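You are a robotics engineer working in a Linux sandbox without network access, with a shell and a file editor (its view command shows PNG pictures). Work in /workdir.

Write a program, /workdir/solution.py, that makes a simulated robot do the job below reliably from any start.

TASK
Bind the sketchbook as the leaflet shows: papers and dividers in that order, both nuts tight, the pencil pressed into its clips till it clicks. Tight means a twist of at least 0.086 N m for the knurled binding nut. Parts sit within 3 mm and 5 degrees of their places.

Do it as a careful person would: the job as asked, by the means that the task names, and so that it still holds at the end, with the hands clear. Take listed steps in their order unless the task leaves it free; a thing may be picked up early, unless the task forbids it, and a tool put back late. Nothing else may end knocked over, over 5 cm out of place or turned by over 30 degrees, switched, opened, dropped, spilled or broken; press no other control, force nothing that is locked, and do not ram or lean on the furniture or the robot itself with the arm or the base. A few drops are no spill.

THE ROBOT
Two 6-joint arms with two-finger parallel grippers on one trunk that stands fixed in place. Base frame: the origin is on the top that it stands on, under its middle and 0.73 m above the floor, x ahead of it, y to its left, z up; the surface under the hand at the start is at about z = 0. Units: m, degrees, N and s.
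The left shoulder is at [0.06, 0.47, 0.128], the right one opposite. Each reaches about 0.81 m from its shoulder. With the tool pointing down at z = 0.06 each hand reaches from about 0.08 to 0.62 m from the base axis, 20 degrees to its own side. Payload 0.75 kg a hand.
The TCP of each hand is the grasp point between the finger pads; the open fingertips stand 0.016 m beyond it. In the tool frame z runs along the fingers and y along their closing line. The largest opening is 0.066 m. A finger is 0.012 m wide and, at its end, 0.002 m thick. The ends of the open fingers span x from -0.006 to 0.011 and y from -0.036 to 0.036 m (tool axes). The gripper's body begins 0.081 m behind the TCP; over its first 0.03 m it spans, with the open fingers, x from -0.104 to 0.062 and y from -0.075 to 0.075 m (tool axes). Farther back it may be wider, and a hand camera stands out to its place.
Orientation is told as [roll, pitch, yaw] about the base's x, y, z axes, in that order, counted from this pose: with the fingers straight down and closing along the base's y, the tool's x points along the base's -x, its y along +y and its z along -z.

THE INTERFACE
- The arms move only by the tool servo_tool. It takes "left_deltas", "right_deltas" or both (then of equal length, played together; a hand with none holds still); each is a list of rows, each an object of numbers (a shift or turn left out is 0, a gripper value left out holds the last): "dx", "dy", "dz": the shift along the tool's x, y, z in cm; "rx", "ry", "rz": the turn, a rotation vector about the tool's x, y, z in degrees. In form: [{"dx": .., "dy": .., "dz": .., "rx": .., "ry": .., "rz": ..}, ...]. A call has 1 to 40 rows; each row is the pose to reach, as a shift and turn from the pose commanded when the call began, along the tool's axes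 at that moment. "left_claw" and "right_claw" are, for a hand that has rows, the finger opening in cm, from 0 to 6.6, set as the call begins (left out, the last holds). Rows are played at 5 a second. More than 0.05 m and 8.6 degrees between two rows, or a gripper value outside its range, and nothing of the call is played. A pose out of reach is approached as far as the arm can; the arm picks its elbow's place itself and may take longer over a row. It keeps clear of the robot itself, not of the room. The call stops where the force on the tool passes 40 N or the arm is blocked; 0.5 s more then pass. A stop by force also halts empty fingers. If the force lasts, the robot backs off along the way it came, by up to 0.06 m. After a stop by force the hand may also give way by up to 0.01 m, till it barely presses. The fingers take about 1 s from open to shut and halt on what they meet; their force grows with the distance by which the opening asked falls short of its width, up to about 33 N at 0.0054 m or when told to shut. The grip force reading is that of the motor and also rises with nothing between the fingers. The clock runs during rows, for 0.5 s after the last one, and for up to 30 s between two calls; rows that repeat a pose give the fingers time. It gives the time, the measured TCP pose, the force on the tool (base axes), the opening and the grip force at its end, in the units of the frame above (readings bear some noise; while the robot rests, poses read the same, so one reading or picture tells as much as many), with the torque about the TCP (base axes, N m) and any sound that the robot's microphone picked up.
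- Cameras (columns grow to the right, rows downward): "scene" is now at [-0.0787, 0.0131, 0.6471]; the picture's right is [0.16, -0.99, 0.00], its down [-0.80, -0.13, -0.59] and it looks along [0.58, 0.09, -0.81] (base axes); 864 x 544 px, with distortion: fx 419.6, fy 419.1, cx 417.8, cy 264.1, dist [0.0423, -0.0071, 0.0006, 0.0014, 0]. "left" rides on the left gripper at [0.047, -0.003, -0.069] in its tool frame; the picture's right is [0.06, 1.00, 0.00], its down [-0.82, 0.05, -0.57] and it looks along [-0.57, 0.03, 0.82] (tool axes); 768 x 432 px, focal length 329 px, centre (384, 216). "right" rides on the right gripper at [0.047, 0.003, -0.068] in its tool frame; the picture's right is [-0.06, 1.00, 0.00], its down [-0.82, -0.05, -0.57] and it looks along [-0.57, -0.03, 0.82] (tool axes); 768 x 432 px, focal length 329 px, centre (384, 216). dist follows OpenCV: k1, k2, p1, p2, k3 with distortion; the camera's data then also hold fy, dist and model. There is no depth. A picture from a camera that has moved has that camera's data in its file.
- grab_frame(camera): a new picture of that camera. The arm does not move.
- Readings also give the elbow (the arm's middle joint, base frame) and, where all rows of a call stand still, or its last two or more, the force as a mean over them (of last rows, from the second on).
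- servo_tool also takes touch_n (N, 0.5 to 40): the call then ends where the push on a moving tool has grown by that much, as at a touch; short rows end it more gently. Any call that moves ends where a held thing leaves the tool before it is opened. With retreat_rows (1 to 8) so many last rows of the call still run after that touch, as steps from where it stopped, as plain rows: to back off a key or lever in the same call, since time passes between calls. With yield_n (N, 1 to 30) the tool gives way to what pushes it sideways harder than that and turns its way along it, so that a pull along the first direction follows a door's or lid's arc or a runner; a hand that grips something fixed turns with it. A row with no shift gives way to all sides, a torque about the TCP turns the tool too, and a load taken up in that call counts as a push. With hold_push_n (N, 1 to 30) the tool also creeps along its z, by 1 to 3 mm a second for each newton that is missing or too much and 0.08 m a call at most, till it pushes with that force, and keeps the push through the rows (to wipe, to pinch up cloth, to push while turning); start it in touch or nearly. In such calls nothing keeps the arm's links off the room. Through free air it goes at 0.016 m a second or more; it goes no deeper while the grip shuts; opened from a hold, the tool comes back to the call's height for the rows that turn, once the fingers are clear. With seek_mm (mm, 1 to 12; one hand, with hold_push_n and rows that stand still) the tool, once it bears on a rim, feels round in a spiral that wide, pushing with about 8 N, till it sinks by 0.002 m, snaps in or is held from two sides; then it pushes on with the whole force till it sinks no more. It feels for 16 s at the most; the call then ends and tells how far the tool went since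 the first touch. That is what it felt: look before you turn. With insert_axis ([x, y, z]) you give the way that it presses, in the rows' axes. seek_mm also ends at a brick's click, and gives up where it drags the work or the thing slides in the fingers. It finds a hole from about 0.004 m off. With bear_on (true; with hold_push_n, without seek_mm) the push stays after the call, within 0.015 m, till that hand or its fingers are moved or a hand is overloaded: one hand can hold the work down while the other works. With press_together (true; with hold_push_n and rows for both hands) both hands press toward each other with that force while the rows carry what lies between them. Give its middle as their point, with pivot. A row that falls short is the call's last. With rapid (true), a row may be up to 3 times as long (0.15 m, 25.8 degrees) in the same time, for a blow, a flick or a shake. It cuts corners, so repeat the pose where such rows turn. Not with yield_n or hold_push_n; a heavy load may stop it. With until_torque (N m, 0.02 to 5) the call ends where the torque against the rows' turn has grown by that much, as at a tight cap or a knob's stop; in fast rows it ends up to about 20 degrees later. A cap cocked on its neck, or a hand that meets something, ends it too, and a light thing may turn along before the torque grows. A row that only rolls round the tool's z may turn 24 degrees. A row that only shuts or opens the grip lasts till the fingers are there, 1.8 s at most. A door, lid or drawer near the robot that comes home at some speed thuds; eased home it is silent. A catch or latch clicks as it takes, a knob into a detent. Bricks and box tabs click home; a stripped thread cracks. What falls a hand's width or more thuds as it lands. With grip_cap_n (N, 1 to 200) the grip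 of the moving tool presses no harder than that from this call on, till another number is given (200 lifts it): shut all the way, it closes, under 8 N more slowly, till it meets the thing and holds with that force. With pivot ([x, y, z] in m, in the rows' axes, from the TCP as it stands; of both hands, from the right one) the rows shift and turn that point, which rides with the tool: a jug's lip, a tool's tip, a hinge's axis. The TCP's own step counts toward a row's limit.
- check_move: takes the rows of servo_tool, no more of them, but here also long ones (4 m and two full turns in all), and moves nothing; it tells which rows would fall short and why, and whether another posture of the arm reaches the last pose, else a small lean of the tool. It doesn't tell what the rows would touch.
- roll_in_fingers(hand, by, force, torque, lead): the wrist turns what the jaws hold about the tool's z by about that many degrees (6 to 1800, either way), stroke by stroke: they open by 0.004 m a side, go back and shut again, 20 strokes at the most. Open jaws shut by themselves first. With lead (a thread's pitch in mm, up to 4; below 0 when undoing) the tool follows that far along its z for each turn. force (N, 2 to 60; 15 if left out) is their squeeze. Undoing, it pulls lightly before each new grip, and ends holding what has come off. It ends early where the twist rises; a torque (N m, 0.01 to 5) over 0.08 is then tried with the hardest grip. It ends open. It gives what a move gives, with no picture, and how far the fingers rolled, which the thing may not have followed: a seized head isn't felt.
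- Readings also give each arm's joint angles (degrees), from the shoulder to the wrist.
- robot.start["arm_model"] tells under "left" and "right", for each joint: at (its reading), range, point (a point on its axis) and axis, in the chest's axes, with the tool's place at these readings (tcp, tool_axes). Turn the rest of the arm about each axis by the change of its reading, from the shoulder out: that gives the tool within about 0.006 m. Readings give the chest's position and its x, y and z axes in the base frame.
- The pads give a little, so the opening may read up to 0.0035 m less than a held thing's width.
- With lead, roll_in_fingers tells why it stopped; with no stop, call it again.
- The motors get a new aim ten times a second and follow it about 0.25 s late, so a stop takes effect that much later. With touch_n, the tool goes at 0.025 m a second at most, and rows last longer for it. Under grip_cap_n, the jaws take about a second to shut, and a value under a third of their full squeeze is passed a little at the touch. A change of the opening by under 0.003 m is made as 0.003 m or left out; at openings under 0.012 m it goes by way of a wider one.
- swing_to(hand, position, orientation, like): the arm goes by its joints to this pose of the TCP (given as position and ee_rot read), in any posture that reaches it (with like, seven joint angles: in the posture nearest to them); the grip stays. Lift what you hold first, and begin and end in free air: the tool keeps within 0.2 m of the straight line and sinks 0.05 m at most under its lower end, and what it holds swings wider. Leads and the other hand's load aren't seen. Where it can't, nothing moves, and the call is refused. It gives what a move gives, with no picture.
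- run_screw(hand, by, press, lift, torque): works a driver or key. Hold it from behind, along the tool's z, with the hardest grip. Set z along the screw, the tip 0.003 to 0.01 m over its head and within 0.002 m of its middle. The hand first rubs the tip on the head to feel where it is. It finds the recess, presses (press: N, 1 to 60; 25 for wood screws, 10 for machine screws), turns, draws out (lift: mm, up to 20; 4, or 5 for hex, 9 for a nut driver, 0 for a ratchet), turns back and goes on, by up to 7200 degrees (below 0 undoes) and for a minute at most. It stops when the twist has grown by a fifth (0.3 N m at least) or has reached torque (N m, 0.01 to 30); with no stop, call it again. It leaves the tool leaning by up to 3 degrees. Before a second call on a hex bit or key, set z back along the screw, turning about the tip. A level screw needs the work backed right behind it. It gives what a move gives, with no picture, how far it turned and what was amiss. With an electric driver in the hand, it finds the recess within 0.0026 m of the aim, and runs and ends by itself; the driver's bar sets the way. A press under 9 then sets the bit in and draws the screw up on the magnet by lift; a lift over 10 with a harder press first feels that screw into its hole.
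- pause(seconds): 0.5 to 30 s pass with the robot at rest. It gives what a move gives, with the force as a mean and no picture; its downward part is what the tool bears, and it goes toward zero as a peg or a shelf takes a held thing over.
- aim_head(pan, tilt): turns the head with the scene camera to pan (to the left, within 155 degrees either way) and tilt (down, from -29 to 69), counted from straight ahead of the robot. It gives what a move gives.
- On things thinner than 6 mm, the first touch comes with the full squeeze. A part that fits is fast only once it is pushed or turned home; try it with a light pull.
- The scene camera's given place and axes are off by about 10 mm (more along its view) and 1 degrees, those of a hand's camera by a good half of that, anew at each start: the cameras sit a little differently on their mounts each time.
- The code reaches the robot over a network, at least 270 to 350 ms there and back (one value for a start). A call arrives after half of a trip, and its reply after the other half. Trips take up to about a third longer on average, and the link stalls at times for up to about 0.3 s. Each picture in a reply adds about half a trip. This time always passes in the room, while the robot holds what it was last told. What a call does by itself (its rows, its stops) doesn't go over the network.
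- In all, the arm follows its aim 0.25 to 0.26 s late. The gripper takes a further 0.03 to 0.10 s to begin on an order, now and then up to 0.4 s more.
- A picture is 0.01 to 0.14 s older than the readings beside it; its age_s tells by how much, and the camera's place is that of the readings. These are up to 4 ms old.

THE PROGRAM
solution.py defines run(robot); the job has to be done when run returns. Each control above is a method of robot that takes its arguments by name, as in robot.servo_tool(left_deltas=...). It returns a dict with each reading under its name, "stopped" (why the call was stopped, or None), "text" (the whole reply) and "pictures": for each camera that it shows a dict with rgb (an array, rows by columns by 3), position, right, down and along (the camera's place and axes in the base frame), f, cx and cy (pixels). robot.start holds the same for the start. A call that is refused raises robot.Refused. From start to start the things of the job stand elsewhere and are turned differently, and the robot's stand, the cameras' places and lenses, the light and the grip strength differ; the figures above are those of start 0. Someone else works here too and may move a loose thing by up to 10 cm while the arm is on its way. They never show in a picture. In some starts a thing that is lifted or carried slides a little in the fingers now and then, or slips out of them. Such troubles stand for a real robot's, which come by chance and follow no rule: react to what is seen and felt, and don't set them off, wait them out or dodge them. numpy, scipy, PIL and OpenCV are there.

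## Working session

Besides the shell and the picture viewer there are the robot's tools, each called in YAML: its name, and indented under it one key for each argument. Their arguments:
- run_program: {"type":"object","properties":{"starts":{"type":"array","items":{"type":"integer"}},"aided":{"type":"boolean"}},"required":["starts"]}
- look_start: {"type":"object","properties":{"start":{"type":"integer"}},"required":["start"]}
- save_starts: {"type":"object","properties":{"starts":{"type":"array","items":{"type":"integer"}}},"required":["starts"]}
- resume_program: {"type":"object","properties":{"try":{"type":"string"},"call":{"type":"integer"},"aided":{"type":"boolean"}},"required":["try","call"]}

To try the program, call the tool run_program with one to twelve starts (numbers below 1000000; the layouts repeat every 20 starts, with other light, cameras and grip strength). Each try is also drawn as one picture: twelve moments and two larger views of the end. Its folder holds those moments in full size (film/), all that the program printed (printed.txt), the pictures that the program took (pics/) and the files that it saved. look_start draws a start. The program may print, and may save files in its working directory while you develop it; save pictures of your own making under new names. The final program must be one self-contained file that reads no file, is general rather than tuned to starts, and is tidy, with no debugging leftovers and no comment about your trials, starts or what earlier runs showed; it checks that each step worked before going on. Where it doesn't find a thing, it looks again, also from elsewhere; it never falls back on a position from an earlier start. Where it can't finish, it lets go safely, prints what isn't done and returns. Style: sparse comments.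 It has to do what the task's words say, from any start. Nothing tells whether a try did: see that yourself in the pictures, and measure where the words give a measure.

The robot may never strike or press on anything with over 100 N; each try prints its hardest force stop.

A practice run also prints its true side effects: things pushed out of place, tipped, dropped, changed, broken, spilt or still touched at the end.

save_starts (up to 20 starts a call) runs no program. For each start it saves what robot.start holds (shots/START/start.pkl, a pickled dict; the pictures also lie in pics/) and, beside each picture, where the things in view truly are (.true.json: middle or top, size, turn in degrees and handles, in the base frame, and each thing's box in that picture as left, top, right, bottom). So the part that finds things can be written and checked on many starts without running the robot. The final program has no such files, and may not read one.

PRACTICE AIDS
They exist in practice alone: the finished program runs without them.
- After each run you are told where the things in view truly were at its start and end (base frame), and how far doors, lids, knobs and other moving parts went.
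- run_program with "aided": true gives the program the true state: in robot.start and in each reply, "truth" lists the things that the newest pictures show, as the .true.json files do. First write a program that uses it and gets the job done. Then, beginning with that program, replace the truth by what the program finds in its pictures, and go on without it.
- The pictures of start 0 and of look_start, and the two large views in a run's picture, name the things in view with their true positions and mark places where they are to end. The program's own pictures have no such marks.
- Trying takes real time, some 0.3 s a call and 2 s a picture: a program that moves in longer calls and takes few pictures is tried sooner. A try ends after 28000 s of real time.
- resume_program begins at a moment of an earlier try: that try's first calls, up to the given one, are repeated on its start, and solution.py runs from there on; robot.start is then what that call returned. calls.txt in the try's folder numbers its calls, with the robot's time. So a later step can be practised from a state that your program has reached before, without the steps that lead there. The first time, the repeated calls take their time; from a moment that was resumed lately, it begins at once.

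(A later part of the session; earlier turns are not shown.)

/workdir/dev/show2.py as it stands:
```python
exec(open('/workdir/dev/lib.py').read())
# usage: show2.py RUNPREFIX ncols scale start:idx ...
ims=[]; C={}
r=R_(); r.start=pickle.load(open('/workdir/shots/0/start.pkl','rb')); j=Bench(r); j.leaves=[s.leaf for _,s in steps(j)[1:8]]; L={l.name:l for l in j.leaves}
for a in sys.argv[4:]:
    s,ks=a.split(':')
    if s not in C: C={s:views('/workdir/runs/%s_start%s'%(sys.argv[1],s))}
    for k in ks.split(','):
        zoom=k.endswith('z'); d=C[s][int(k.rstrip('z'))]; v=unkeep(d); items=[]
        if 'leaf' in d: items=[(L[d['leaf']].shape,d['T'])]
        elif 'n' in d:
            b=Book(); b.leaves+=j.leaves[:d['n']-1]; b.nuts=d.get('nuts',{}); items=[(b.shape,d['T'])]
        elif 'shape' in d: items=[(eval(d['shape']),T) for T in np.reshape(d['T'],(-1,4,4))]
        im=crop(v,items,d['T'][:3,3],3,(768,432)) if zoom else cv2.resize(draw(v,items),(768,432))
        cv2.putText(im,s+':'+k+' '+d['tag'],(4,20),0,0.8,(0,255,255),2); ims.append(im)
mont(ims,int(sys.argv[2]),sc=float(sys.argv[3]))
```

View /workdir/v/a.png

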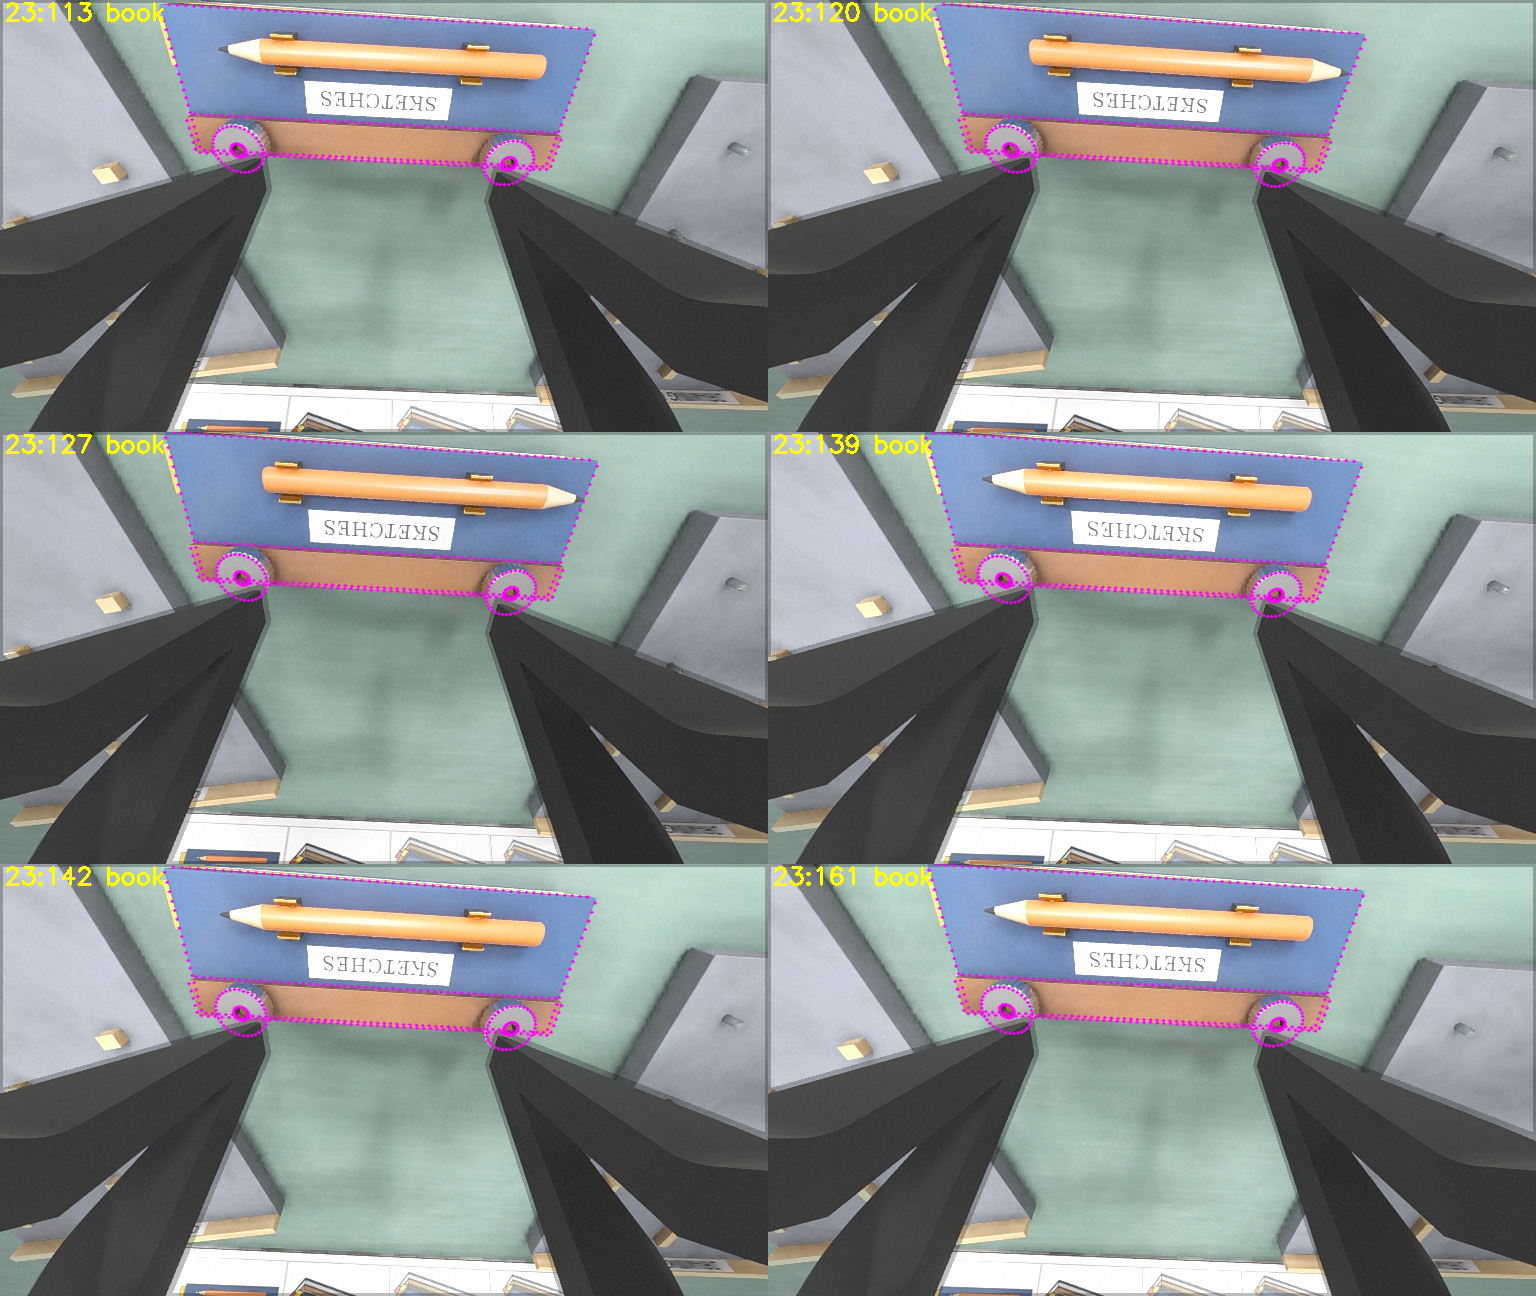

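```bash
cd /workdir && cat src/b_view.py src/c_parts.py
```

```text
# Colours are log(R/G), log(B/G) and log brightness, with the table top as the reference.
TABLE = np.array([-0.19, -0.11, 0.0])
HUES = {'blue': (-0.28, 0.35), 'brown': (0.26, -0.46), 'orange': (0.52, -0.60), 'red': (0.93, -0.10),
        'yellow': (0.17, -1.10), 'walnut': (0.36, -0.28), 'brass': (0.14, -0.85), 'table': (-0.19, -0.11)}
GAMMA = 2.2


def sample(img, uv):
    shape = uv.shape[:-1]
    uv = uv.astype(np.float32).reshape(shape[0], -1, 2)
    out = cv2.remap(img, uv, None, cv2.INTER_LINEAR, borderMode=cv2.BORDER_REPLICATE)
    return out.reshape(shape + img.shape[2:])


def step(x, width):
    return 0.5 + 0.5 * np.tanh(x / width)


def given_pose(pic):
    return frame(pic['position'], Rotation.from_matrix(np.c_[pic['right'], pic['down'], pic['along']]).as_matrix())


class View:
    """A picture with the camera's pose and a mask of the pixels that nothing of the robot hides."""

    def __init__(self, pic, pose):
        self.rgb = pic['rgb'].astype(np.float32)
        self.pose = pose
        self.focal = np.array([pic['f'], pic.get('fy', pic['f'])])
        self.centre = np.array([pic['cx'], pic['cy']]) - 0.5
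        self.dist = np.array(pic.get('dist', np.zeros(5)), float)
        self.free = np.zeros(self.rgb.shape[:2], np.float32)
        self.free[3:-3, 3:-3] = 1
        log = np.log(cv2.GaussianBlur(self.rgb, (0, 0), 1.0) + 6)
        tone = np.dstack([log[..., 0] - log[..., 1], log[..., 2] - log[..., 1], log.mean(2)])
        few = tone[::3, ::3].reshape(-1, 3)
        green = few[(few[:, 0] < -0.09) & (few[:, 1] < -0.02) & (few[:, 1] > -0.3) & (few[:, 2] > 3.9)]
        table = np.median(green, 0) if len(green) > 300 else TABLE + [0, 0, 4.8]
        self.tone = (tone - table + TABLE).astype(np.float32)
        self.maps = {}

    @property
    def eye(self):
        return self.pose[:3, 3]

    def pixel(self, pts):
        c = (np.asarray(pts, float) - self.eye) @ self.pose[:3, :3]
        xy = np.clip(c[..., :2] / np.maximum(c[..., 2:], 1e-3), -2.5, 2.5)
        if self.dist.any():
            k1, k2, p1, p2, k3 = self.dist
            x, y = xy[..., 0], xy[..., 1]
            r2 = x * x + y * y
            near = np.minimum(r2, 2.5)
            k = 1 + near * (k1 + near * (k2 + near * k3))
            xy = np.stack([x * k + 2 * p1 * x * y + p2 * (r2 + 2 * x * x), y * k + p1 * (r2 + 2 * y * y) + 2 * p2 * x * y], -1)
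        return xy * self.focal + self.centre

    def hide(self, pts, margin=3, flat=False):
        """Masks the convex hull of these points, or of these pixels if flat."""
        uv = pts if flat else self.pixel(pts)
        hull = cv2.convexHull(np.round(uv).astype(np.int32))
        cv2.fillConvexPoly(self.free, hull, 0)
        cv2.polylines(self.free, [hull], True, 0, 2 * margin + 1)

    def shows(self, pts):
        return sample(self.free, self.pixel(pts)) > 0.99

    def likeness(self, colour):
        if colour not in self.maps:
            a, b, light = self.tone.transpose(2, 0, 1)
            if colour in HUES:
                size = np.hypot(*HUES[colour])
                ca, cb = np.array(HUES[colour]) / size
                along, across = (a * ca + b * cb) / size, np.abs(a * cb - b * ca)
                glare = step(cv2.blur(self.rgb.max(2), (3, 3)) - 244, 4)
                like = step(along * (1 + glare) - 0.55, 0.12) * step(1.8 - along, 0.2) * step(0.06 + 0.11 * size - across, 0.035)
            else:
                like = step(0.11 - np.hypot(a, b - 0.01), 0.03)
                if colour == 'white':
                    like = like * step(light - 0.2, 0.1)
                elif colour == 'black':
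                    like = like * step(-0.62 - light, 0.12)
            self.maps[colour] = like.astype(np.float32)
        return self.maps[colour]

    def grain(self):
        """The direction of edges, as cosine and sine of twice its angle, and their strength from 0 to 1."""
        if 'grain' not in self.maps:
            log = np.log(cv2.GaussianBlur(self.rgb, (0, 0), 0.8) + 12)
            log = 2 * log - log.mean(2, keepdims=True)
            gx, gy = (cv2.Sobel(log, -1, *order, scale=1 / 8) for order in ((1, 0), (0, 1)))
            grain = np.dstack([(gx * gx - gy * gy).sum(2), 2 * (gx * gy).sum(2), (gx * gx + gy * gy).sum(2)])
            grain = cv2.GaussianBlur(grain, (0, 0), 0.8)
            grain /= grain[..., 2:] + 4 * np.median(grain[self.free > 0, 2]) + 3e-4
            self.maps['grain'] = grain * self.free[..., None]
        return self.maps['grain']

    def ground(self, uv, z):
        """Where the ray through a pixel of an undistorted picture meets the level plane at z."""
        ray = self.pose[:3, :3] @ np.r_[(uv - self.centre) / self.focal, 1]
        return self.eye + ray * (z - self.eye[2]) / min(ray[2], -1e-3)

    def plan(self, img, middle, half, res):
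        """The picture laid out on the level plane through middle: rows along y, columns along x."""
        xs, ys = (np.arange(-round(h / res), round(h / res) + 1) * res for h in half)
        grid = np.stack(np.broadcast_arrays(xs[None], ys[:, None], 0.0), -1) + middle
        uv = self.pixel(grid)
        return sample(img, uv), (sample(self.free, uv) > 0.99).astype(np.float32), grid

    def edges(self, img, uv, normal, reach, falling):
        """Offsets and strengths of the three clearest edges along each normal."""
        s = np.arange(-reach - 2.5, reach + 2.6, 0.5)
        at = uv[:, None] + s[None, :, None] * normal[:, None]
        side = (normal[:, ::-1] * [1, -1])[:, None]
        profile = sum(sample(img, at + t * side) for t in (-1.5, 0, 1.5)) / 3
        if not falling:
            level = profile.mean(axis=(1, 2), keepdims=True) + 8
            profile = (profile / level) ** GAMMA * level / GAMMA
        slope = gaussian_filter1d(profile, 1.7, axis=1, order=1, mode='nearest') * 2
        slope = np.maximum(-slope, 0) if falling else np.linalg.norm(slope.reshape(*at.shape[:2], -1), axis=2)
        a, b, c = slope[:, 3:-5], slope[:, 4:-4], slope[:, 5:-3]
        peaks = np.where((b > a) & (b >= c) & (sample(self.free, at)[:, 4:-4] > 0.99), b, 0)
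        offsets = s[4:-4] + 0.25 * (a - c) / np.minimum(a - 2 * b + c, -1e-9)
        best = np.argsort(-peaks, axis=1)[:, :3]
        return np.take_along_axis(offsets, best, 1), np.take_along_axis(peaks, best, 1)


def line(a, b, out, gauge=3 * MM):
    """Rows of point, tangent and outward direction along a straight edge."""
    a, b = np.array(a, float), np.array(b, float)
    n = max(2, int(norm(b - a) / gauge))
    t = (np.arange(n)[:, None] + 0.5) / n
    return np.hstack([a + t * (b - a), np.tile(np.r_[unit(b - a), out], (n, 1))])


def ring(centre, radius, n, start=0.0, sweep=2 * np.pi):
    t = start + (np.arange(n) + 0.5) / max(n, 1) * sweep
    out = np.c_[np.cos(t), np.sin(t), np.zeros(n)]
    return np.hstack([centre + radius * out, np.cross(EZ, out), out])


def rod(a, b, radius, eye, gauge=2 * MM):
    a, b = np.array(a, float), np.array(b, float)
    side = unit(np.cross(b - a, eye - a))
    return np.vstack([line(a + s * radius * side, b + s * radius * side, s * side, gauge) for s in (1, -1)])


def lathe(centre, profile, eye, gauge):
    """The outline, seen from above, of an upright turned body; profile lists radius and height from the bottom up."""
    eye = eye - centre
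    far, azimuth = max(norm(eye[:2]), 1e-6), np.arctan2(eye[1], eye[0])
    walls = list(zip(profile, profile[1:]))
    limits = [np.arccos(np.clip((r - (r - r1) / (z1 - z) * (eye[2] - z)) / far, -1, 1)) for (r, z), (r1, z1) in walls]
    rows = []
    for side in (1, -1):
        for ((r, z), (r1, z1)), limit in zip(walls, limits):
            out = np.array([np.cos(azimuth + side * limit), np.sin(azimuth + side * limit), 0])
            if 0 < limit < np.pi:
                rows.append(line(centre + r * out + EZ * z, centre + r1 * out + EZ * z1, out, gauge))
        for (r, z), a, b in zip(profile, [0] + limits, limits + [np.pi]):
            rows.append(ring(centre + EZ * z, r, max(0, round((b - a) * r / gauge * 2)), azimuth + side * a, side * (b - a)))
    return np.vstack(rows)


def prism(corners, low, high, eye, rims=True):
    """The outline of an upright prism, with the top rims of the walls that face the eye."""
    edges = []
    for a, b in zip(corners, np.roll(corners, -1, axis=0)):
        out = unit(np.array([b[1] - a[1], a[0] - b[0], 0]))
        facing = out[:2] @ (eye[:2] - a)
        wall = facing * (high - low) / max(norm(eye - [*(a + b) / 2, high]) ** 2, 1e-9)
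        edges.append(line([*a, low if facing > 0 else high], [*b, low if facing > 0 else high], out))
        if rims and wall > 0.012:
            edges.append(line([*a, high], [*b, high], out))
    return np.vstack(edges)


class Fit:
    def __init__(self, pose, info, hits, seen):
        self.pose, self.info, self.hits, self.seen = pose, info, hits, seen
        self.share = hits / max(seen, 1)


def fit(view, shape, pose, spread, reaches, colour=None, prior=None):
    """Moves a thing's pose till its edges lie on those of the picture or of a colour's region.

    spread gives the standard deviations of the prior pose: three shifts and three turns in base axes.
    """
    prior = pose if prior is None else prior
    stiff = np.diag(1 / np.asarray(spread, float) ** 2)
    img, faint = (view.likeness(colour), 0.04) if colour else (view.rgb, 1.5)
    info, hits, seen = np.zeros((6, 6)), 0, 0
    for reach in reaches:
        rows = shape(apply(inv(pose), view.eye))
        rows = rows[view.shows(apply(pose, rows[:, :3]))] if len(rows) else rows
        if len(rows) < 4:
            return Fit(pose, info, 0, 0)
        pts = apply(pose, rows[:, :3])
        uv = view.pixel(pts)
        normal = unit(view.pixel(pts + 1e-4 * rows[:, 3:6] @ pose[:3, :3].T) - uv)[:, ::-1] * [1, -1]
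        outward = view.pixel(pts + 1e-4 * rows[:, 6:9] @ pose[:3, :3].T) - uv
        normal *= np.where((normal * outward).sum(1) < 0, -1, 1)[:, None]
        offsets, strength = view.edges(img, uv, normal, reach, colour is not None)
        clear = strength > np.maximum(faint, 0.2 * strength[:, :1])
        for scale in np.array([0.6, 0.4, 0.25, 0.2]) * reach:
            pts = apply(pose, rows[:, :3])
            now = view.pixel(pts)
            miss = offsets - ((now - uv) * normal).sum(1)[:, None]
            pick = np.argmax(np.where(clear, np.sqrt(strength) / (1 + (miss / scale) ** 2), -1), 1)[:, None]
            miss, found, power = (np.take_along_axis(x, pick, 1)[:, 0] for x in (miss, clear, strength))
            J = np.stack([((view.pixel(pts + 1e-5 * e) - now) * normal).sum(1) / 1e-5 for e in np.eye(3)], 1)
            J = np.hstack([J, np.cross(pts - pose[:3, 3], J)])
            w = found * np.minimum(1, power / (3 * faint)) / (1 + (miss / scale) ** 2) ** 2 / max(0.7, reach / 4) ** 2
            info = J.T @ (J * w[:, None])
            pose = nudged(pose, np.linalg.solve(info + stiff, J.T @ (w * miss) + stiff @ gap(pose, prior)))
        hits, seen = int((found & (np.abs(miss) < max(0.9, reach / 4))).sum()), len(rows)
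    return Fit(pose, info, hits, seen)


def spread(across, height, tilt, yaw):
    return np.array([across * MM, across * MM, height * MM, tilt * DEG, tilt * DEG, yaw * DEG])


def find_bar(view, colour, size, middle, half, yaws, res=1.5 * MM, allowed=None):
    """Best match of a coloured rectangle on a level plane: its score from 0 to 1 and its pose."""
    length, width = size
    pad = length / 2 + 10 * MM
    like, free, grid = view.plan(view.likeness(colour), middle, np.add(half, pad), res)
    n = int(pad / res)
    y, x = np.mgrid[-n:n + 1, -n:n + 1] * res
    best = (0.0, flat(middle, yaws[0]))
    for yaw in yaws:
        u, v = x * np.cos(yaw) + y * np.sin(yaw), y * np.cos(yaw) - x * np.sin(yaw)
        beyond = np.maximum(np.abs(u) - length / 2, np.abs(v) - width / 2)
        score = 1
        for band, value in (((beyond < 0) & (beyond > -9 * MM), like), ((beyond > MM) & (beyond < 8 * MM), 1 - like)):
            band = (band / band.sum()).astype(np.float32)
            shown = cv2.matchTemplate(free, band, cv2.TM_CCORR)
            score = score * cv2.matchTemplate(value * free, band, cv2.TM_CCORR) / np.maximum(shown, 0.45)
        places = grid[n:-n, n:-n]
        if allowed:
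            score = score * allowed(places)
        k = np.unravel_index(np.argmax(score), score.shape)
        if score[k] > best[0]:
            best = (float(score[k]), flat(places[k], yaw))
    return best



LENGTH, WIDTH = 160 * MM, 56 * MM
POSTS = np.array([[-55, 19.5, 0], [55, 19.5, 0]]) * MM
POST_TOP, POST_RADIUS, HOLE_RADIUS = 50 * MM, 2.55 * MM, 3 * MM
RISER = 26 * MM


def rectangle(length, width):
    return np.array([[-1, -1], [1, -1], [1, 1], [-1, 1]]) * [length / 2, width / 2]


def box(length, width, low, high):
    return np.array([[*corner, z] for corner in rectangle(length, width) for z in (low, high)])


class Leaf:
    """A flat part. Its frame is in the middle of its underside, x toward the tabs, y toward the spine."""

    def __init__(self, name, colour, thick, squeeze, width=WIDTH, tab=False):
        self.name, self.colour, self.thick, self.squeeze, self.width, self.tab = name, colour, thick, squeeze, width, tab
        self.holes = POSTS * [1, width == WIDTH, 0]
        self.pose = None

    def outline(self, eye, rims=False):
        rows = prism(rectangle(LENGTH, self.width), 0, self.thick, eye, rims)
        return rows[rows[:, 0] < LENGTH / 2 - 0.1 * MM] if self.tab else rows

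    def shape(self, eye):
        return np.vstack([self.outline(eye, True)] + [ring(h + EZ * self.thick, HOLE_RADIUS, 12) for h in self.holes])

    def corners(self):
        return box(LENGTH + 16 * MM * self.tab, self.width, 0, self.thick)


def post_outline(post, base, eye):
    profile = [(POST_RADIUS, base + MM), (POST_RADIUS, POST_TOP - 1.5 * MM), (1.5 * MM, POST_TOP)]
    rows = lathe(post, profile, eye, 1.2 * MM)
    return rows[rows[:, 2] > base + 1.01 * MM]


def stands_out(view, spots, radius):
    """How much the colour at these spots differs from that round them, on average."""
    spots = spots[view.shows(spots)]
    if not len(spots):
        return 0.0
    inner, outer = (sample(view.tone, view.pixel(spots[:, None] + ring(0, k * radius, 10)[:, :3])) for k in (0.5, 1.9))
    return float(np.linalg.norm(inner - np.median(outer, 1, keepdims=True), axis=2).mean())


def fit_leaf(view, leaf, guess, room, shape=None):
    rough = fit(view, leaf.outline, guess, room, (20, 12, 6), leaf.colour)
    return fit(view, shape or leaf.shape, rough.pose, room, (6, 3.5, 2.5, 2.5), prior=guess)


def find_leaf(view, leaf, near, half, turn):
    """The best match for a leaf that lies level at the height of near, within half and turn of it."""
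    yaws = yaw_of(near) + np.arange(-turn, turn + 1, 3) * DEG
    score, top = find_bar(view, leaf.colour, (LENGTH, leaf.width), near[:3, 3] + EZ * leaf.thick, (half, half), yaws)
    return score, shifted(top, -EZ * leaf.thick)


class Book:
    """The back cover and what is stacked on it."""

    def __init__(self):
        self.leaves = [Leaf('back cover', 'blue', 4 * MM, 20)]
        self.nuts = {}
        self.pose = None

    @property
    def height(self):
        return sum(leaf.thick for leaf in self.leaves)

    @property
    def bare(self):
        return [k for k in (0, 1) if k not in self.nuts]

    def seat(self, leaf):
        """Where a leaf lies, or is to lie, in the book's frame."""
        below = self.leaves[:self.leaves.index(leaf)] if leaf in self.leaves else self.leaves
        return frame(POSTS[0] - leaf.holes[0] + EZ * sum(other.thick for other in below))

    @property
    def top(self):
        return [leaf for leaf in self.leaves if leaf.width == WIDTH][-1]

    def face(self):
        """The part of the top leaf that the strip leaves in sight, and its place in the book's frame."""
        top, covered = self.top, self.leaves[-1].width % WIDTH
        return Leaf(top.name, top.colour, top.thick, 0, WIDTH - covered, top.tab), shifted(self.seat(top), -EY * covered / 2)

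    def covers(self, pts, margin=0.0):
        return np.all(np.abs(apply(inv(self.pose), pts)[..., :2]) < [LENGTH / 2 + margin, WIDTH / 2 + margin], -1)

    def posts(self, eye):
        return np.vstack([np.zeros((0, 9))] + [post_outline(POSTS[k], max(self.height, 20 * MM), eye) for k in self.bare])

    def shape(self, eye):
        seats = [(leaf, self.seat(leaf)[:3, 3]) for leaf in self.leaves[self.leaves.index(self.top):]]
        parts = [(leaf.outline(eye - at, True), at) for leaf, at in seats] + [(NUT_FACE, POSTS[k] + EZ * z) for k, z in self.nuts.items()]
        return np.vstack([rows + np.r_[at, np.zeros(6)] for rows, at in parts] + [self.posts(eye)])

    def fit(self, view, guess, room):
        face, seat = self.face()
        rough = fit(view, face.outline, guess @ seat, room, (20, 12, 6), face.colour)
        return fit(view, self.shape, rough.pose @ inv(seat), room, (9, 6, 3.5, 2.5, 2.5), prior=guess)

    def find_posts(self, view, near, half=14 * MM):
        """Matches the outlines of the posts against the brass in the picture: their scores from 0 to 1 and the pose."""
        steps = np.arange(-half, half + 1e-6, 0.5 * MM)
        shifts = np.stack(np.broadcast_arrays(steps[:, None], steps[None], 0.0), -1).reshape(-1, 1, 3)
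        scores = []
        for k, post in enumerate(POSTS):
            rows = post_outline(post, max(self.height, 37 * MM), apply(inv(near), view.eye))
            inner, outer = (view.pixel(apply(near, rows[:, :3] + d * rows[:, 6:] + shifts)) for d in (-0.9 * MM, 1.2 * MM))
            shown = sample(view.free, inner) * sample(view.free, outer)
            brass = view.likeness('brass')
            match = (shown * sample(brass, inner) * (1 - sample(brass, outer))).sum(1) * (k in self.bare)
            scores.append((match / np.maximum(shown.sum(1), 0.6 * len(rows))).reshape(len(steps), -1))
        row = np.argmax(cv2.blur(scores[0], (1, 2)).max(1) + cv2.blur(scores[1], (1, 2)).max(1))
        best, ys = [score[row].max() for score in scores], [steps[np.argmax(score[row])] for score in scores]
        if min(best) < 0.2:
            ys = [ys[np.argmax(best)]] * 2
        yaw = (ys[1] - ys[0]) / (POSTS[1, 0] - POSTS[0, 0])
        return best, near @ flat([steps[row] + yaw * POSTS[0, 1], np.mean(ys), 0], yaw)

    def fit_posts(self, view, guess, room):
        rough = fit(view, self.posts, guess, room, (5, 3), 'brass')
        return fit(view, self.shape, rough.pose, room, (3, 2.5, 2), prior=guess)
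```

```bash
cd /workdir && awk '/MARK stacking the yellow/{f=1} f' runs/042_start24/log.txt | cut -c1-180 | head -40; echo; awk '/MARK stacking the brown/{f=1} f' runs/042_start32/log.txt | cut -c1-180 | head -120
```

```text
 407  7.1m #43 MARK stacking the yellow divider call 212
 407  7.1m #43 spot black block 0.60 [222.5 305.0 34.0] -92.00
 415  7.2m #43 black block 0.69 0.73 0.75 True [0.02 0.01] [-3.03 29.8 6.55 -0.04 0.09 -0.32] 26.00
 418  7.2m #44 black block 0.56 0.71 0.78 True [0.39 0.17] [-2.83 -25.7 0.20 0.48 3.40 -0.09] 26.00
 421  7.3m #45 black block 0.72 0.78 0.79 True [0.03 0.03] [1.32 2.86 5.50 0.53 -0.16 -0.17] 26.00
 423  7.3m #46 black block 0.64 0.98 0.98 True [1.30 0.03] [-1.10 -6.66 0.43 0.28 -0.29 -0.01] 26.00
 436  7.4m #47 at [-0.29 0.04 1.05 -0.28 -0.20 0.09]
 438  7.5m #47   seized black block 55.30 16.10
 442  7.5m #47 STOP stopped in row 10 (left hand): the held thing left the tool; the commanded pose is now the measured one
 442  7.5m #47 PRINT stacking the black block: the left arm was stopped: stopped in row 10 (left hand): the held thing left the tool; the commanded pose is now the measured one
 458  7.7m #47   lies 0.44 [0.00 0.00] [5.41 0.18 -4.80 5.05 2.32 3.82] 0.20
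 462  7.7m #49 book 0.92 0.86 [0.54 -1.14 0.92 0.08 -1.08 0.21] [-0.03 -0.41 0.23 -0.35 -0.36 -0.20]
 472  7.8m #49 leaflet 470.00
 472  7.8m #50 spot black block 0.53 [215.0 227.5 34.0] -88.00
 480  7.9m #50 black block 0.65 0.72 0.68 False [0.03 0.02] [-2.37 36.7 7.05 -5.74 1.13 -1.14] 33.05
 483  8.0m #51 black block 0.62 0.53 0.59 False [0.15 0.07] [-0.98 -25.2 -2.42 3.59 4.73 -1.18] 30.62
 486  8.0m #52 black block 0.68 0.75 0.73 False [0.05 0.01] [1.80 28.5 4.14 -4.12 -4.41 1.42] 34.76
 488  8.0m #53 black block 0.65 0.65 0.60 True [0.07 0.03] [-1.40 -28.0 -3.71 2.69 -1.75 -0.54] 26.00
 488  8.0m #54 PRINT stacking the black block: the black block does not lie still
 506  8.2m #55 book 0.93 0.87 [-0.07 0.05 1.11 0.05 -1.05 0.01] [-0.03 -0.41 0.23 -0.35 -0.36 -0.20]
 514  8.3m #55 leaflet 470.00
 514  8.3m #56 spot black block 0.53 [215.0 227.5 34.0] -88.00
 522  8.4m #56 black block 0.64 0.72 0.66 False [0.03 0.02] [-2.48 36.9 6.61 -5.70 -0.20 -1.06] 32.61
 524  8.4m #57 black block 0.61 0.53 0.67 False [0.63 0.04] [-0.91 -26.5 -3.64 1.24 -0.05 -0.26] 28.96
 527  8.5m #58 black block 0.66 0.73 0.70 False [0.03 0.02] [0.63 25.7 3.56 -0.55 0.47 0.03] 32.52
 530  8.5m #59 black block 0.62 0.67 0.69 True [0.32 0.06] [-0.72 -24.0 -4.16 1.27 0.86 -0.32] 26.00
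 530  8.5m #60 PRINT stacking the black block: the black block does not lie still
 548  8.7m #61 book 0.92 0.88 [-0.07 0.09 1.34 0.08 -0.96 0.02] [-0.03 -0.41 0.23 -0.35 -0.36 -0.20]
 555  8.8m #61 leaflet 470.00
 555  8.8m #62 spot black block 0.53 [215.0 227.5 34.0] -88.00
 563  8.9m #62 black block 0.64 0.72 0.71 False [0.03 0.02] [-2.42 36.8 6.53 -5.78 -1.96 -1.01] 32.53
 566  8.9m #63 black block 0.59 0.66 0.67 False [0.10 0.03] [-1.42 -26.3 -3.70 2.05 5.57 -0.92] 28.83
 569  9.0m #64 black block 0.66 0.73 0.74 False [0.04 0.01] [1.90 29.0 4.88 -2.27 -4.95 1.00] 33.71
 571  9.0m #65 black block 0.61 0.65 0.65 True [0.17 0.04] [-1.65 -27.3 -5.23 2.32 1.63 -0.69] 26.00
 571  9.0m #66 PRINT stacking the black block: the black block does not lie still
 589  9.2m #67 book 0.91 0.85 [0.11 -0.17 1.10 0.18 -0.80 -0.02] [-0.03 -0.41 0.23 -0.35 -0.36 -0.20]
 597  9.3m #67 leaflet 470.00
 597  9.3m #68 spot black block 0.53 [215.0 227.5 34.0] -88.00
 604  9.4m #68 black block 0.65 0.75 0.73 False [0.04 0.02] [-2.26 37.4 6.97 -5.72 -3.10 -0.92] 32.97
 607  9.4m #69 black block 0.59 0.66 0.68 True [0.26 0.02] [-1.37 -26.5 -4.52 2.18 3.11 -0.72] 26.00

 291  4.2m #34 MARK stacking the brown block call 141
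 291  4.3m #34 spot yellow divider 0.84 [232.5 -350.0 28.0] -72.00
 299  4.3m #34 yellow divider 0.61 0.75 0.71 True [0.02 0.01] [11.1 -48.4 1.13 -1.12 2.15 -0.90] 26.00
 302  4.4m #35 yellow divider 0.56 1.00 1.00 True [1.48 0.01] [-16.1 49.0 0.09 -0.48 -0.14 0.02] 26.00
 305  4.4m #36 yellow divider 0.67 0.72 0.74 True [0.02 0.01] [14.8 -44.6 0.87 -0.13 -1.17 -0.04] 26.00
 307  4.4m #37 yellow divider 0.61 1.00 1.00 True [1.63 0.01] [-13.2 40.1 0.27 -0.40 -0.21 0.04] 26.00
 307  4.4m #38 PRINT stacking the yellow divider: the yellow divider does not lie still
 326  4.6m #39 book 0.70 0.86 [1.68 -0.37 0.96 0.92 -0.22 -0.38] [0.01 -0.01 -0.39 0.15 -0.70 -2.58]
 337  4.8m #39 leaflet 528.00
 337  4.8m #40 spot yellow divider 0.84 [232.5 -350.0 28.0] -72.00
 346  4.8m #40 yellow divider 0.62 0.71 0.70 True [0.02 0.01] [10.5 -47.1 1.05 0.29 -2.27 -0.89] 26.00
 348  4.9m #41 yellow divider 0.65 1.00 1.00 True [1.44 0.01] [-15.4 46.8 -0.06 -0.48 -0.09 0.03] 26.00
 352  4.9m #42 yellow divider 0.64 0.75 0.71 True [0.01 0.01] [14.9 -46.1 0.73 0.33 -2.29 -0.08] 26.00
 354  5.0m #43 yellow divider 0.71 1.00 1.00 True [1.50 0.01] [-15.4 46.9 0.20 -0.43 -0.17 0.12] 26.00
 354  5.0m #44 PRINT stacking the yellow divider: the yellow divider does not lie still
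 374  5.2m #45 book 0.91 0.90 [0.08 -0.07 0.88 0.94 -0.25 0.01] [0.01 -0.01 -0.39 0.15 -0.70 -2.58]
 386  5.3m #45 leaflet 530.00
 386  5.3m #46 spot yellow divider 0.84 [232.5 -350.0 28.0] -72.00
 394  5.4m #46 yellow divider 0.62 0.74 0.71 True [0.02 0.00] [10.3 -45.6 1.07 -0.42 -0.27 -0.87] 26.00
 397  5.4m #47 yellow divider 0.57 1.00 1.00 True [1.46 0.01] [-16.0 47.8 -0.00 -0.42 -0.26 0.05] 26.00
 400  5.4m #48 yellow divider 0.64 0.72 0.73 True [0.02 0.01] [15.0 -45.3 1.57 -0.37 -0.20 -0.06] 26.00
 403  5.5m #49 yellow divider 0.57 1.00 1.00 True [1.46 0.01] [-15.1 45.7 -0.09 -0.49 -0.14 0.03] 26.00
 403  5.5m #50 PRINT stacking the yellow divider: the yellow divider does not lie still
 423  5.7m #51 book 0.69 0.89 [0.02 0.13 1.03 0.88 -0.45 -0.03] [0.01 -0.01 -0.39 0.15 -0.70 -2.58]
 435  5.8m #51 leaflet 530.00
 435  5.8m #52 spot yellow divider 0.84 [232.5 -350.0 28.0] -72.00
 443  5.9m #52 yellow divider 0.95 1.00 1.00 True [1.76 0.02] [-3.84 -0.06 0.78 -0.41 -0.23 -0.89] 26.00
 446  5.9m #53 yellow divider 0.75 1.00 1.00 True [1.73 0.02] [-0.15 0.34 0.31 -0.37 -0.20 0.02] 26.00
 456  6.0m #54 at [0.87 -0.75 -0.16 0.07 -0.07 -0.11]
 458  6.0m #54   seized yellow divider 55.80 4.90
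 465  6.2m #54   held 0.98 [-0.08 0.51 -0.67 0.11 0.35 0.16]
 465  6.2m #55   posts [0.77 0.98] 0.83 [0.16 -0.95 0.72 0.06 -0.58 0.53]
 483  6.5m #56   lined [-1.20 0.26 9.87 -1.22 0.07 7.95]
 487  6.8m #56   held 0.94 [-0.28 -0.09 -0.57 1.30 0.29 0.10]
 487  6.8m #57   seen [-0.40 -0.17 -5.61 -0.40 -0.38 -4.66]
 491  7.0m #57   lowered [-0.97 -0.37 -24.9 -0.97 -0.23 -24.9]
 498  7.2m #57   lies 0.95 [0.54 1.00] [-0.74 2.13 1.01 -0.74 2.33 1.29] 0.29
 498  7.2m #58 MARK stacking the yellow divider call 241
 498  7.2m #58 spot black block 0.64 [270.0 270.0 34.0] -88.00
 509  7.3m #58 black block 0.70 0.83 0.61 False [0.25 0.02] [0.20 11.3 8.90 0.82 -0.41 0.41] 34.90
 511  7.3m #59 black block 0.68 0.64 0.81 False [0.37 0.02] [-0.04 -8.89 -2.88 3.55 0.75 -0.96] 32.02
 525  7.4m #60 at [-0.67 0.56 0.54 0.38 -0.14 -0.71]
 527  7.5m #60   seized black block 55.40 17.40
 533  7.6m #60   held 1.00 [0.16 0.68 3.67 -0.85 -3.80 0.06]
 533  7.6m #61   posts [0.62 0.75] 0.88 [3.06 1.58 0.62 -0.28 -1.09 -0.49]
 538  7.6m #62   lined [0.86 -0.08 5.59 0.85 0.64 6.65]
 540  7.7m #62   held 0.98 [0.10 0.02 0.46 0.05 1.13 -0.07]
 540  7.7m #63   seen [-0.83 -0.52 -2.98 -0.88 0.35 -6.15]
 544  8.0m #63   lowered [-0.47 -0.22 -25.9 -0.47 0.06 -26.2]
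 552  8.2m #63   lies 0.95 [0.92 0.71] [-0.62 -0.15 1.68 -0.62 0.32 1.13] 0.81
 552  8.2m #64 MARK stacking the black block call 269
 552  8.2m #64 spot front cover 0.83 [397.5 -300.0 30.0] -72.00
 560  8.3m #64 front cover 0.91 1.00 1.00 True [1.62 0.01] [-1.10 -5.47 -0.34 -0.40 -0.48 -0.95] 26.00
 562  8.4m #65 front cover 0.90 1.00 1.00 True [1.25 0.03] [0.22 0.59 -0.13 -0.33 -0.26 0.09] 26.00
 570  8.4m #66 at [-0.21 -0.10 1.10 -0.04 -0.18 0.16]
 572  8.5m #66   seized front cover 55.00 19.20
 579  8.6m #66   held 0.97 [0.07 -0.28 0.24 0.22 0.49 -0.02]
 579  8.6m #67   posts [0.79 0.99] 0.74 [0.42 -0.47 0.52 0.15 -0.75 0.71]
 592  8.8m #68   lined [-1.02 -0.00 9.15 -1.04 0.06 7.00]
 594  8.9m #68   held 0.95 [-0.06 0.00 0.03 -0.00 0.07 0.00]
 594  8.9m #69   seen [0.04 -0.62 -3.34 0.04 -0.56 -3.42]
 597  9.0m #69   lowered [-0.36 -0.03 -14.9 -0.36 0.01 -15.0]
 605  9.4m #69   lies 0.94 [0.98 0.98] [-0.24 0.53 0.81 -0.24 0.13 0.49] 0.54
 605  9.4m #70 MARK stacking the front cover call 299
 605  9.4m #70 spot spine strip 0.86 [282.5 -207.5 30.0] -164.00
 611  9.5m #70 spine strip 0.87 1.00 1.00 True [1.04 1.04] [-3.07 -1.39 -0.53 -0.29 -0.81 1.09] 26.00
 613  9.5m #71 spine strip 0.92 0.91 0.93 True [1.07 1.07] [2.30 1.16 -0.84 -0.78 0.21 0.07] 26.00
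 624  9.6m #72 at [0.43 -0.36 -0.30 0.05 0.14 -0.38]
 625  9.7m #72   seized spine strip 15.20 20.00
 632  9.9m #72   held 0.92 [-0.02 0.56 -0.64 0.31 -0.11 -0.30]
 632  9.9m #73   posts [0.65 0.98] 0.88 [0.35 0.17 0.34 0.05 0.06 -0.09]
 638 10.0m #74   lined [-0.95 0.79 6.55 -0.95 0.53 5.59]
 643 10.6m #74   held 0.88 [-0.42 0.03 0.05 -0.26 -0.42 -0.11]
 643 10.6m #75   seen [0.25 -0.51 -8.67 0.25 -0.38 -7.91]
 645 10.8m #75   lowered [-1.55 0.20 -9.29 -1.55 -0.24 -9.32]
 653 11.0m #75   lies 0.90 [0.56 0.94] [-0.86 0.99 -0.58 -0.89 1.31 -3.20] 0.63
 653 11.0m #76 MARK stacking the spine strip call 325
 680 11.4m #80 sightings 0.66[339.0 142.6 10.9] 0.65[178.5 137.1 26.5] 0.61[320.3 149.0 28.9] 0.42[318.8 147.2 8.50] 0.36[532.9 190.7 10.3] 0.34[480.0 170.3 28.3] 0.32[551.1 103.6 
 689 11.5m #80   inspect 0.55 [318.1 150.1 26.5] 0.00 0.00
 696 11.6m #81   inspect 0.62 [318.1 150.8 26.5] 0.00 0.00
 696 11.6m #82   relief [0.01 0.01]
 696 11.6m #82   grip [-60.0 0.00] 0.01 0.00
 702 11.7m #82   take 0.63 0.68 [0.21 -1.01 0.14 -0.00 0.00 -0.90]
 717 11.8m #83   at [0.57 -0.23 0.95 -0.06 -0.28 0.21]
 719 11.9m #83   seized nut 19.50 33.40
 726 12.0m #83   nut held 0.92 [-1.25 -0.07 9.48] 0.83 0.02
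 726 12.0m #84   posts [0.97 0.73] 0.92 [0.36 2.75 0.13 0.23 0.16 -0.17]
 738 12.4m #85   sunk [-0.10 1.27 -0.47]
 741 13.0m #85   wiggled [1.31 1.64 -0.84]
 751 15.1m #85   sought [-0.81 0.80 -6.25] stopped in row 3 (left hand): it sank and bears again, or is held from two sides; the commanded pose is now the measured one
 760 15.2m #85   nut on 0.41 0.52 [239.8 71.8 53.4]
 760 15.2m #86 PRINT fitting the left nut: the nut does not sit on its post
 775 15.4m #87 book 0.72 0.92 [2.13 -3.70 1.34 0.21 -0.38 -0.55] [0.01 -0.01 -0.39 0.15 -0.70 -2.58]
 778 15.4m #87   nut on 0.32 0.52 [243.1 68.3 53.5]
 800 15.8m #92 sightings 0.62[178.4 137.1 26.5] 0.36[516.9 191.4 28.3] 0.33[497.4 165.8 10.3] 0.32[577.5 96.7 10.3] 0.31[480.9 169.9 28.3] 0.30[558.0 158.8 28.9] 0.29[477.7 146.5 2
 809 15.9m #92   inspect 0.77 [186.2 133.4 8.50] 0.00 0.00
 815 16.0m #93   inspect 0.77 [186.2 133.4 8.50] 0.00 0.00
 815 16.0m #94   relief [0.00 0.01]
 815 16.0m #94   grip [-75.0 0.00] 0.00 0.00
 822 16.1m #94   take 0.71 0.77 [-0.04 -1.07 -0.09 0.04 0.02 1.47]
 837 16.3m #95   at [-0.07 -0.83 1.21 -0.11 -0.31 -0.51]
 839 16.3m #95   seized nut 19.50 32.90
 846 16.4m #95   nut held 1.00 [-1.08 0.13 9.27] 0.64 0.02
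 846 16.4m #96   posts [0.00 0.69] 0.81 [-0.94 -1.97 -0.09 0.26 0.58 0.02]
 846 16.4m #97 PRINT fitting the left nut: the posts are not where they were
 868 16.7m #98 book 0.71 0.89 [0.08 -0.22 1.21 0.19 -0.35 0.07] [0.01 -0.01 -0.39 0.15 -0.70 -2.58]
 871 16.7m #98   nut on 0.32 0.53 [242.4 68.4 55.3]
 893 17.2m #103 sightings 0.65[178.7 137.9 26.5] 0.36[517.8 190.6 28.3] 0.34[434.7 340.2 10.3] 0.33[581.0 94.2 10.3] 0.33[595.0 -21.9 10.3] 0.31[558.6 158.8 28.9] 0.30[531.1 191.5 
 901 17.3m #103   inspect 0.79 [186.1 134.2 8.50] 0.00 0.00
 908 17.4m #104   inspect 0.76 [186.1 134.2 8.50] 0.00 0.00
 908 17.4m #105   relief [0.00 0.00]
 908 17.4m #105   grip [-75.0 0.00] 0.00 0.00
 915 17.5m #105   take 0.69 0.79 [0.03 -0.37 -0.10 0.03 0.01 0.15]
 927 17.6m #106   at [0.49 -0.32 1.21 -0.17 -0.12 -0.11]
 929 17.6m #106   seized nut 19.50 32.90
 936 17.8m #106   nut held 0.93 [-1.44 0.03 9.20] 0.18 0.01
 936 17.8m #107   posts [0.09 0.73] 0.82 [-0.72 -1.54 0.15 0.26 0.47 -0.14]
 936 17.8m #108 PRINT fitting the left nut: the posts are not where they were
 959 18.0m #109 book 0.72 0.87 [-0.01 0.10 1.16 0.28 -0.28 -0.04] [0.01 -0.01 -0.39 0.15 -0.70 -2.58]
 961 18.1m #109   nut on 0.35 0.50 [242.5 69.6 51.2]
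```

```bash
cd /workdir && python dev/show2.py 042 3 0.8 24:43,44,46,50,51,52 32:34,35,52,58,59,85z
```

```text
(no output)
```

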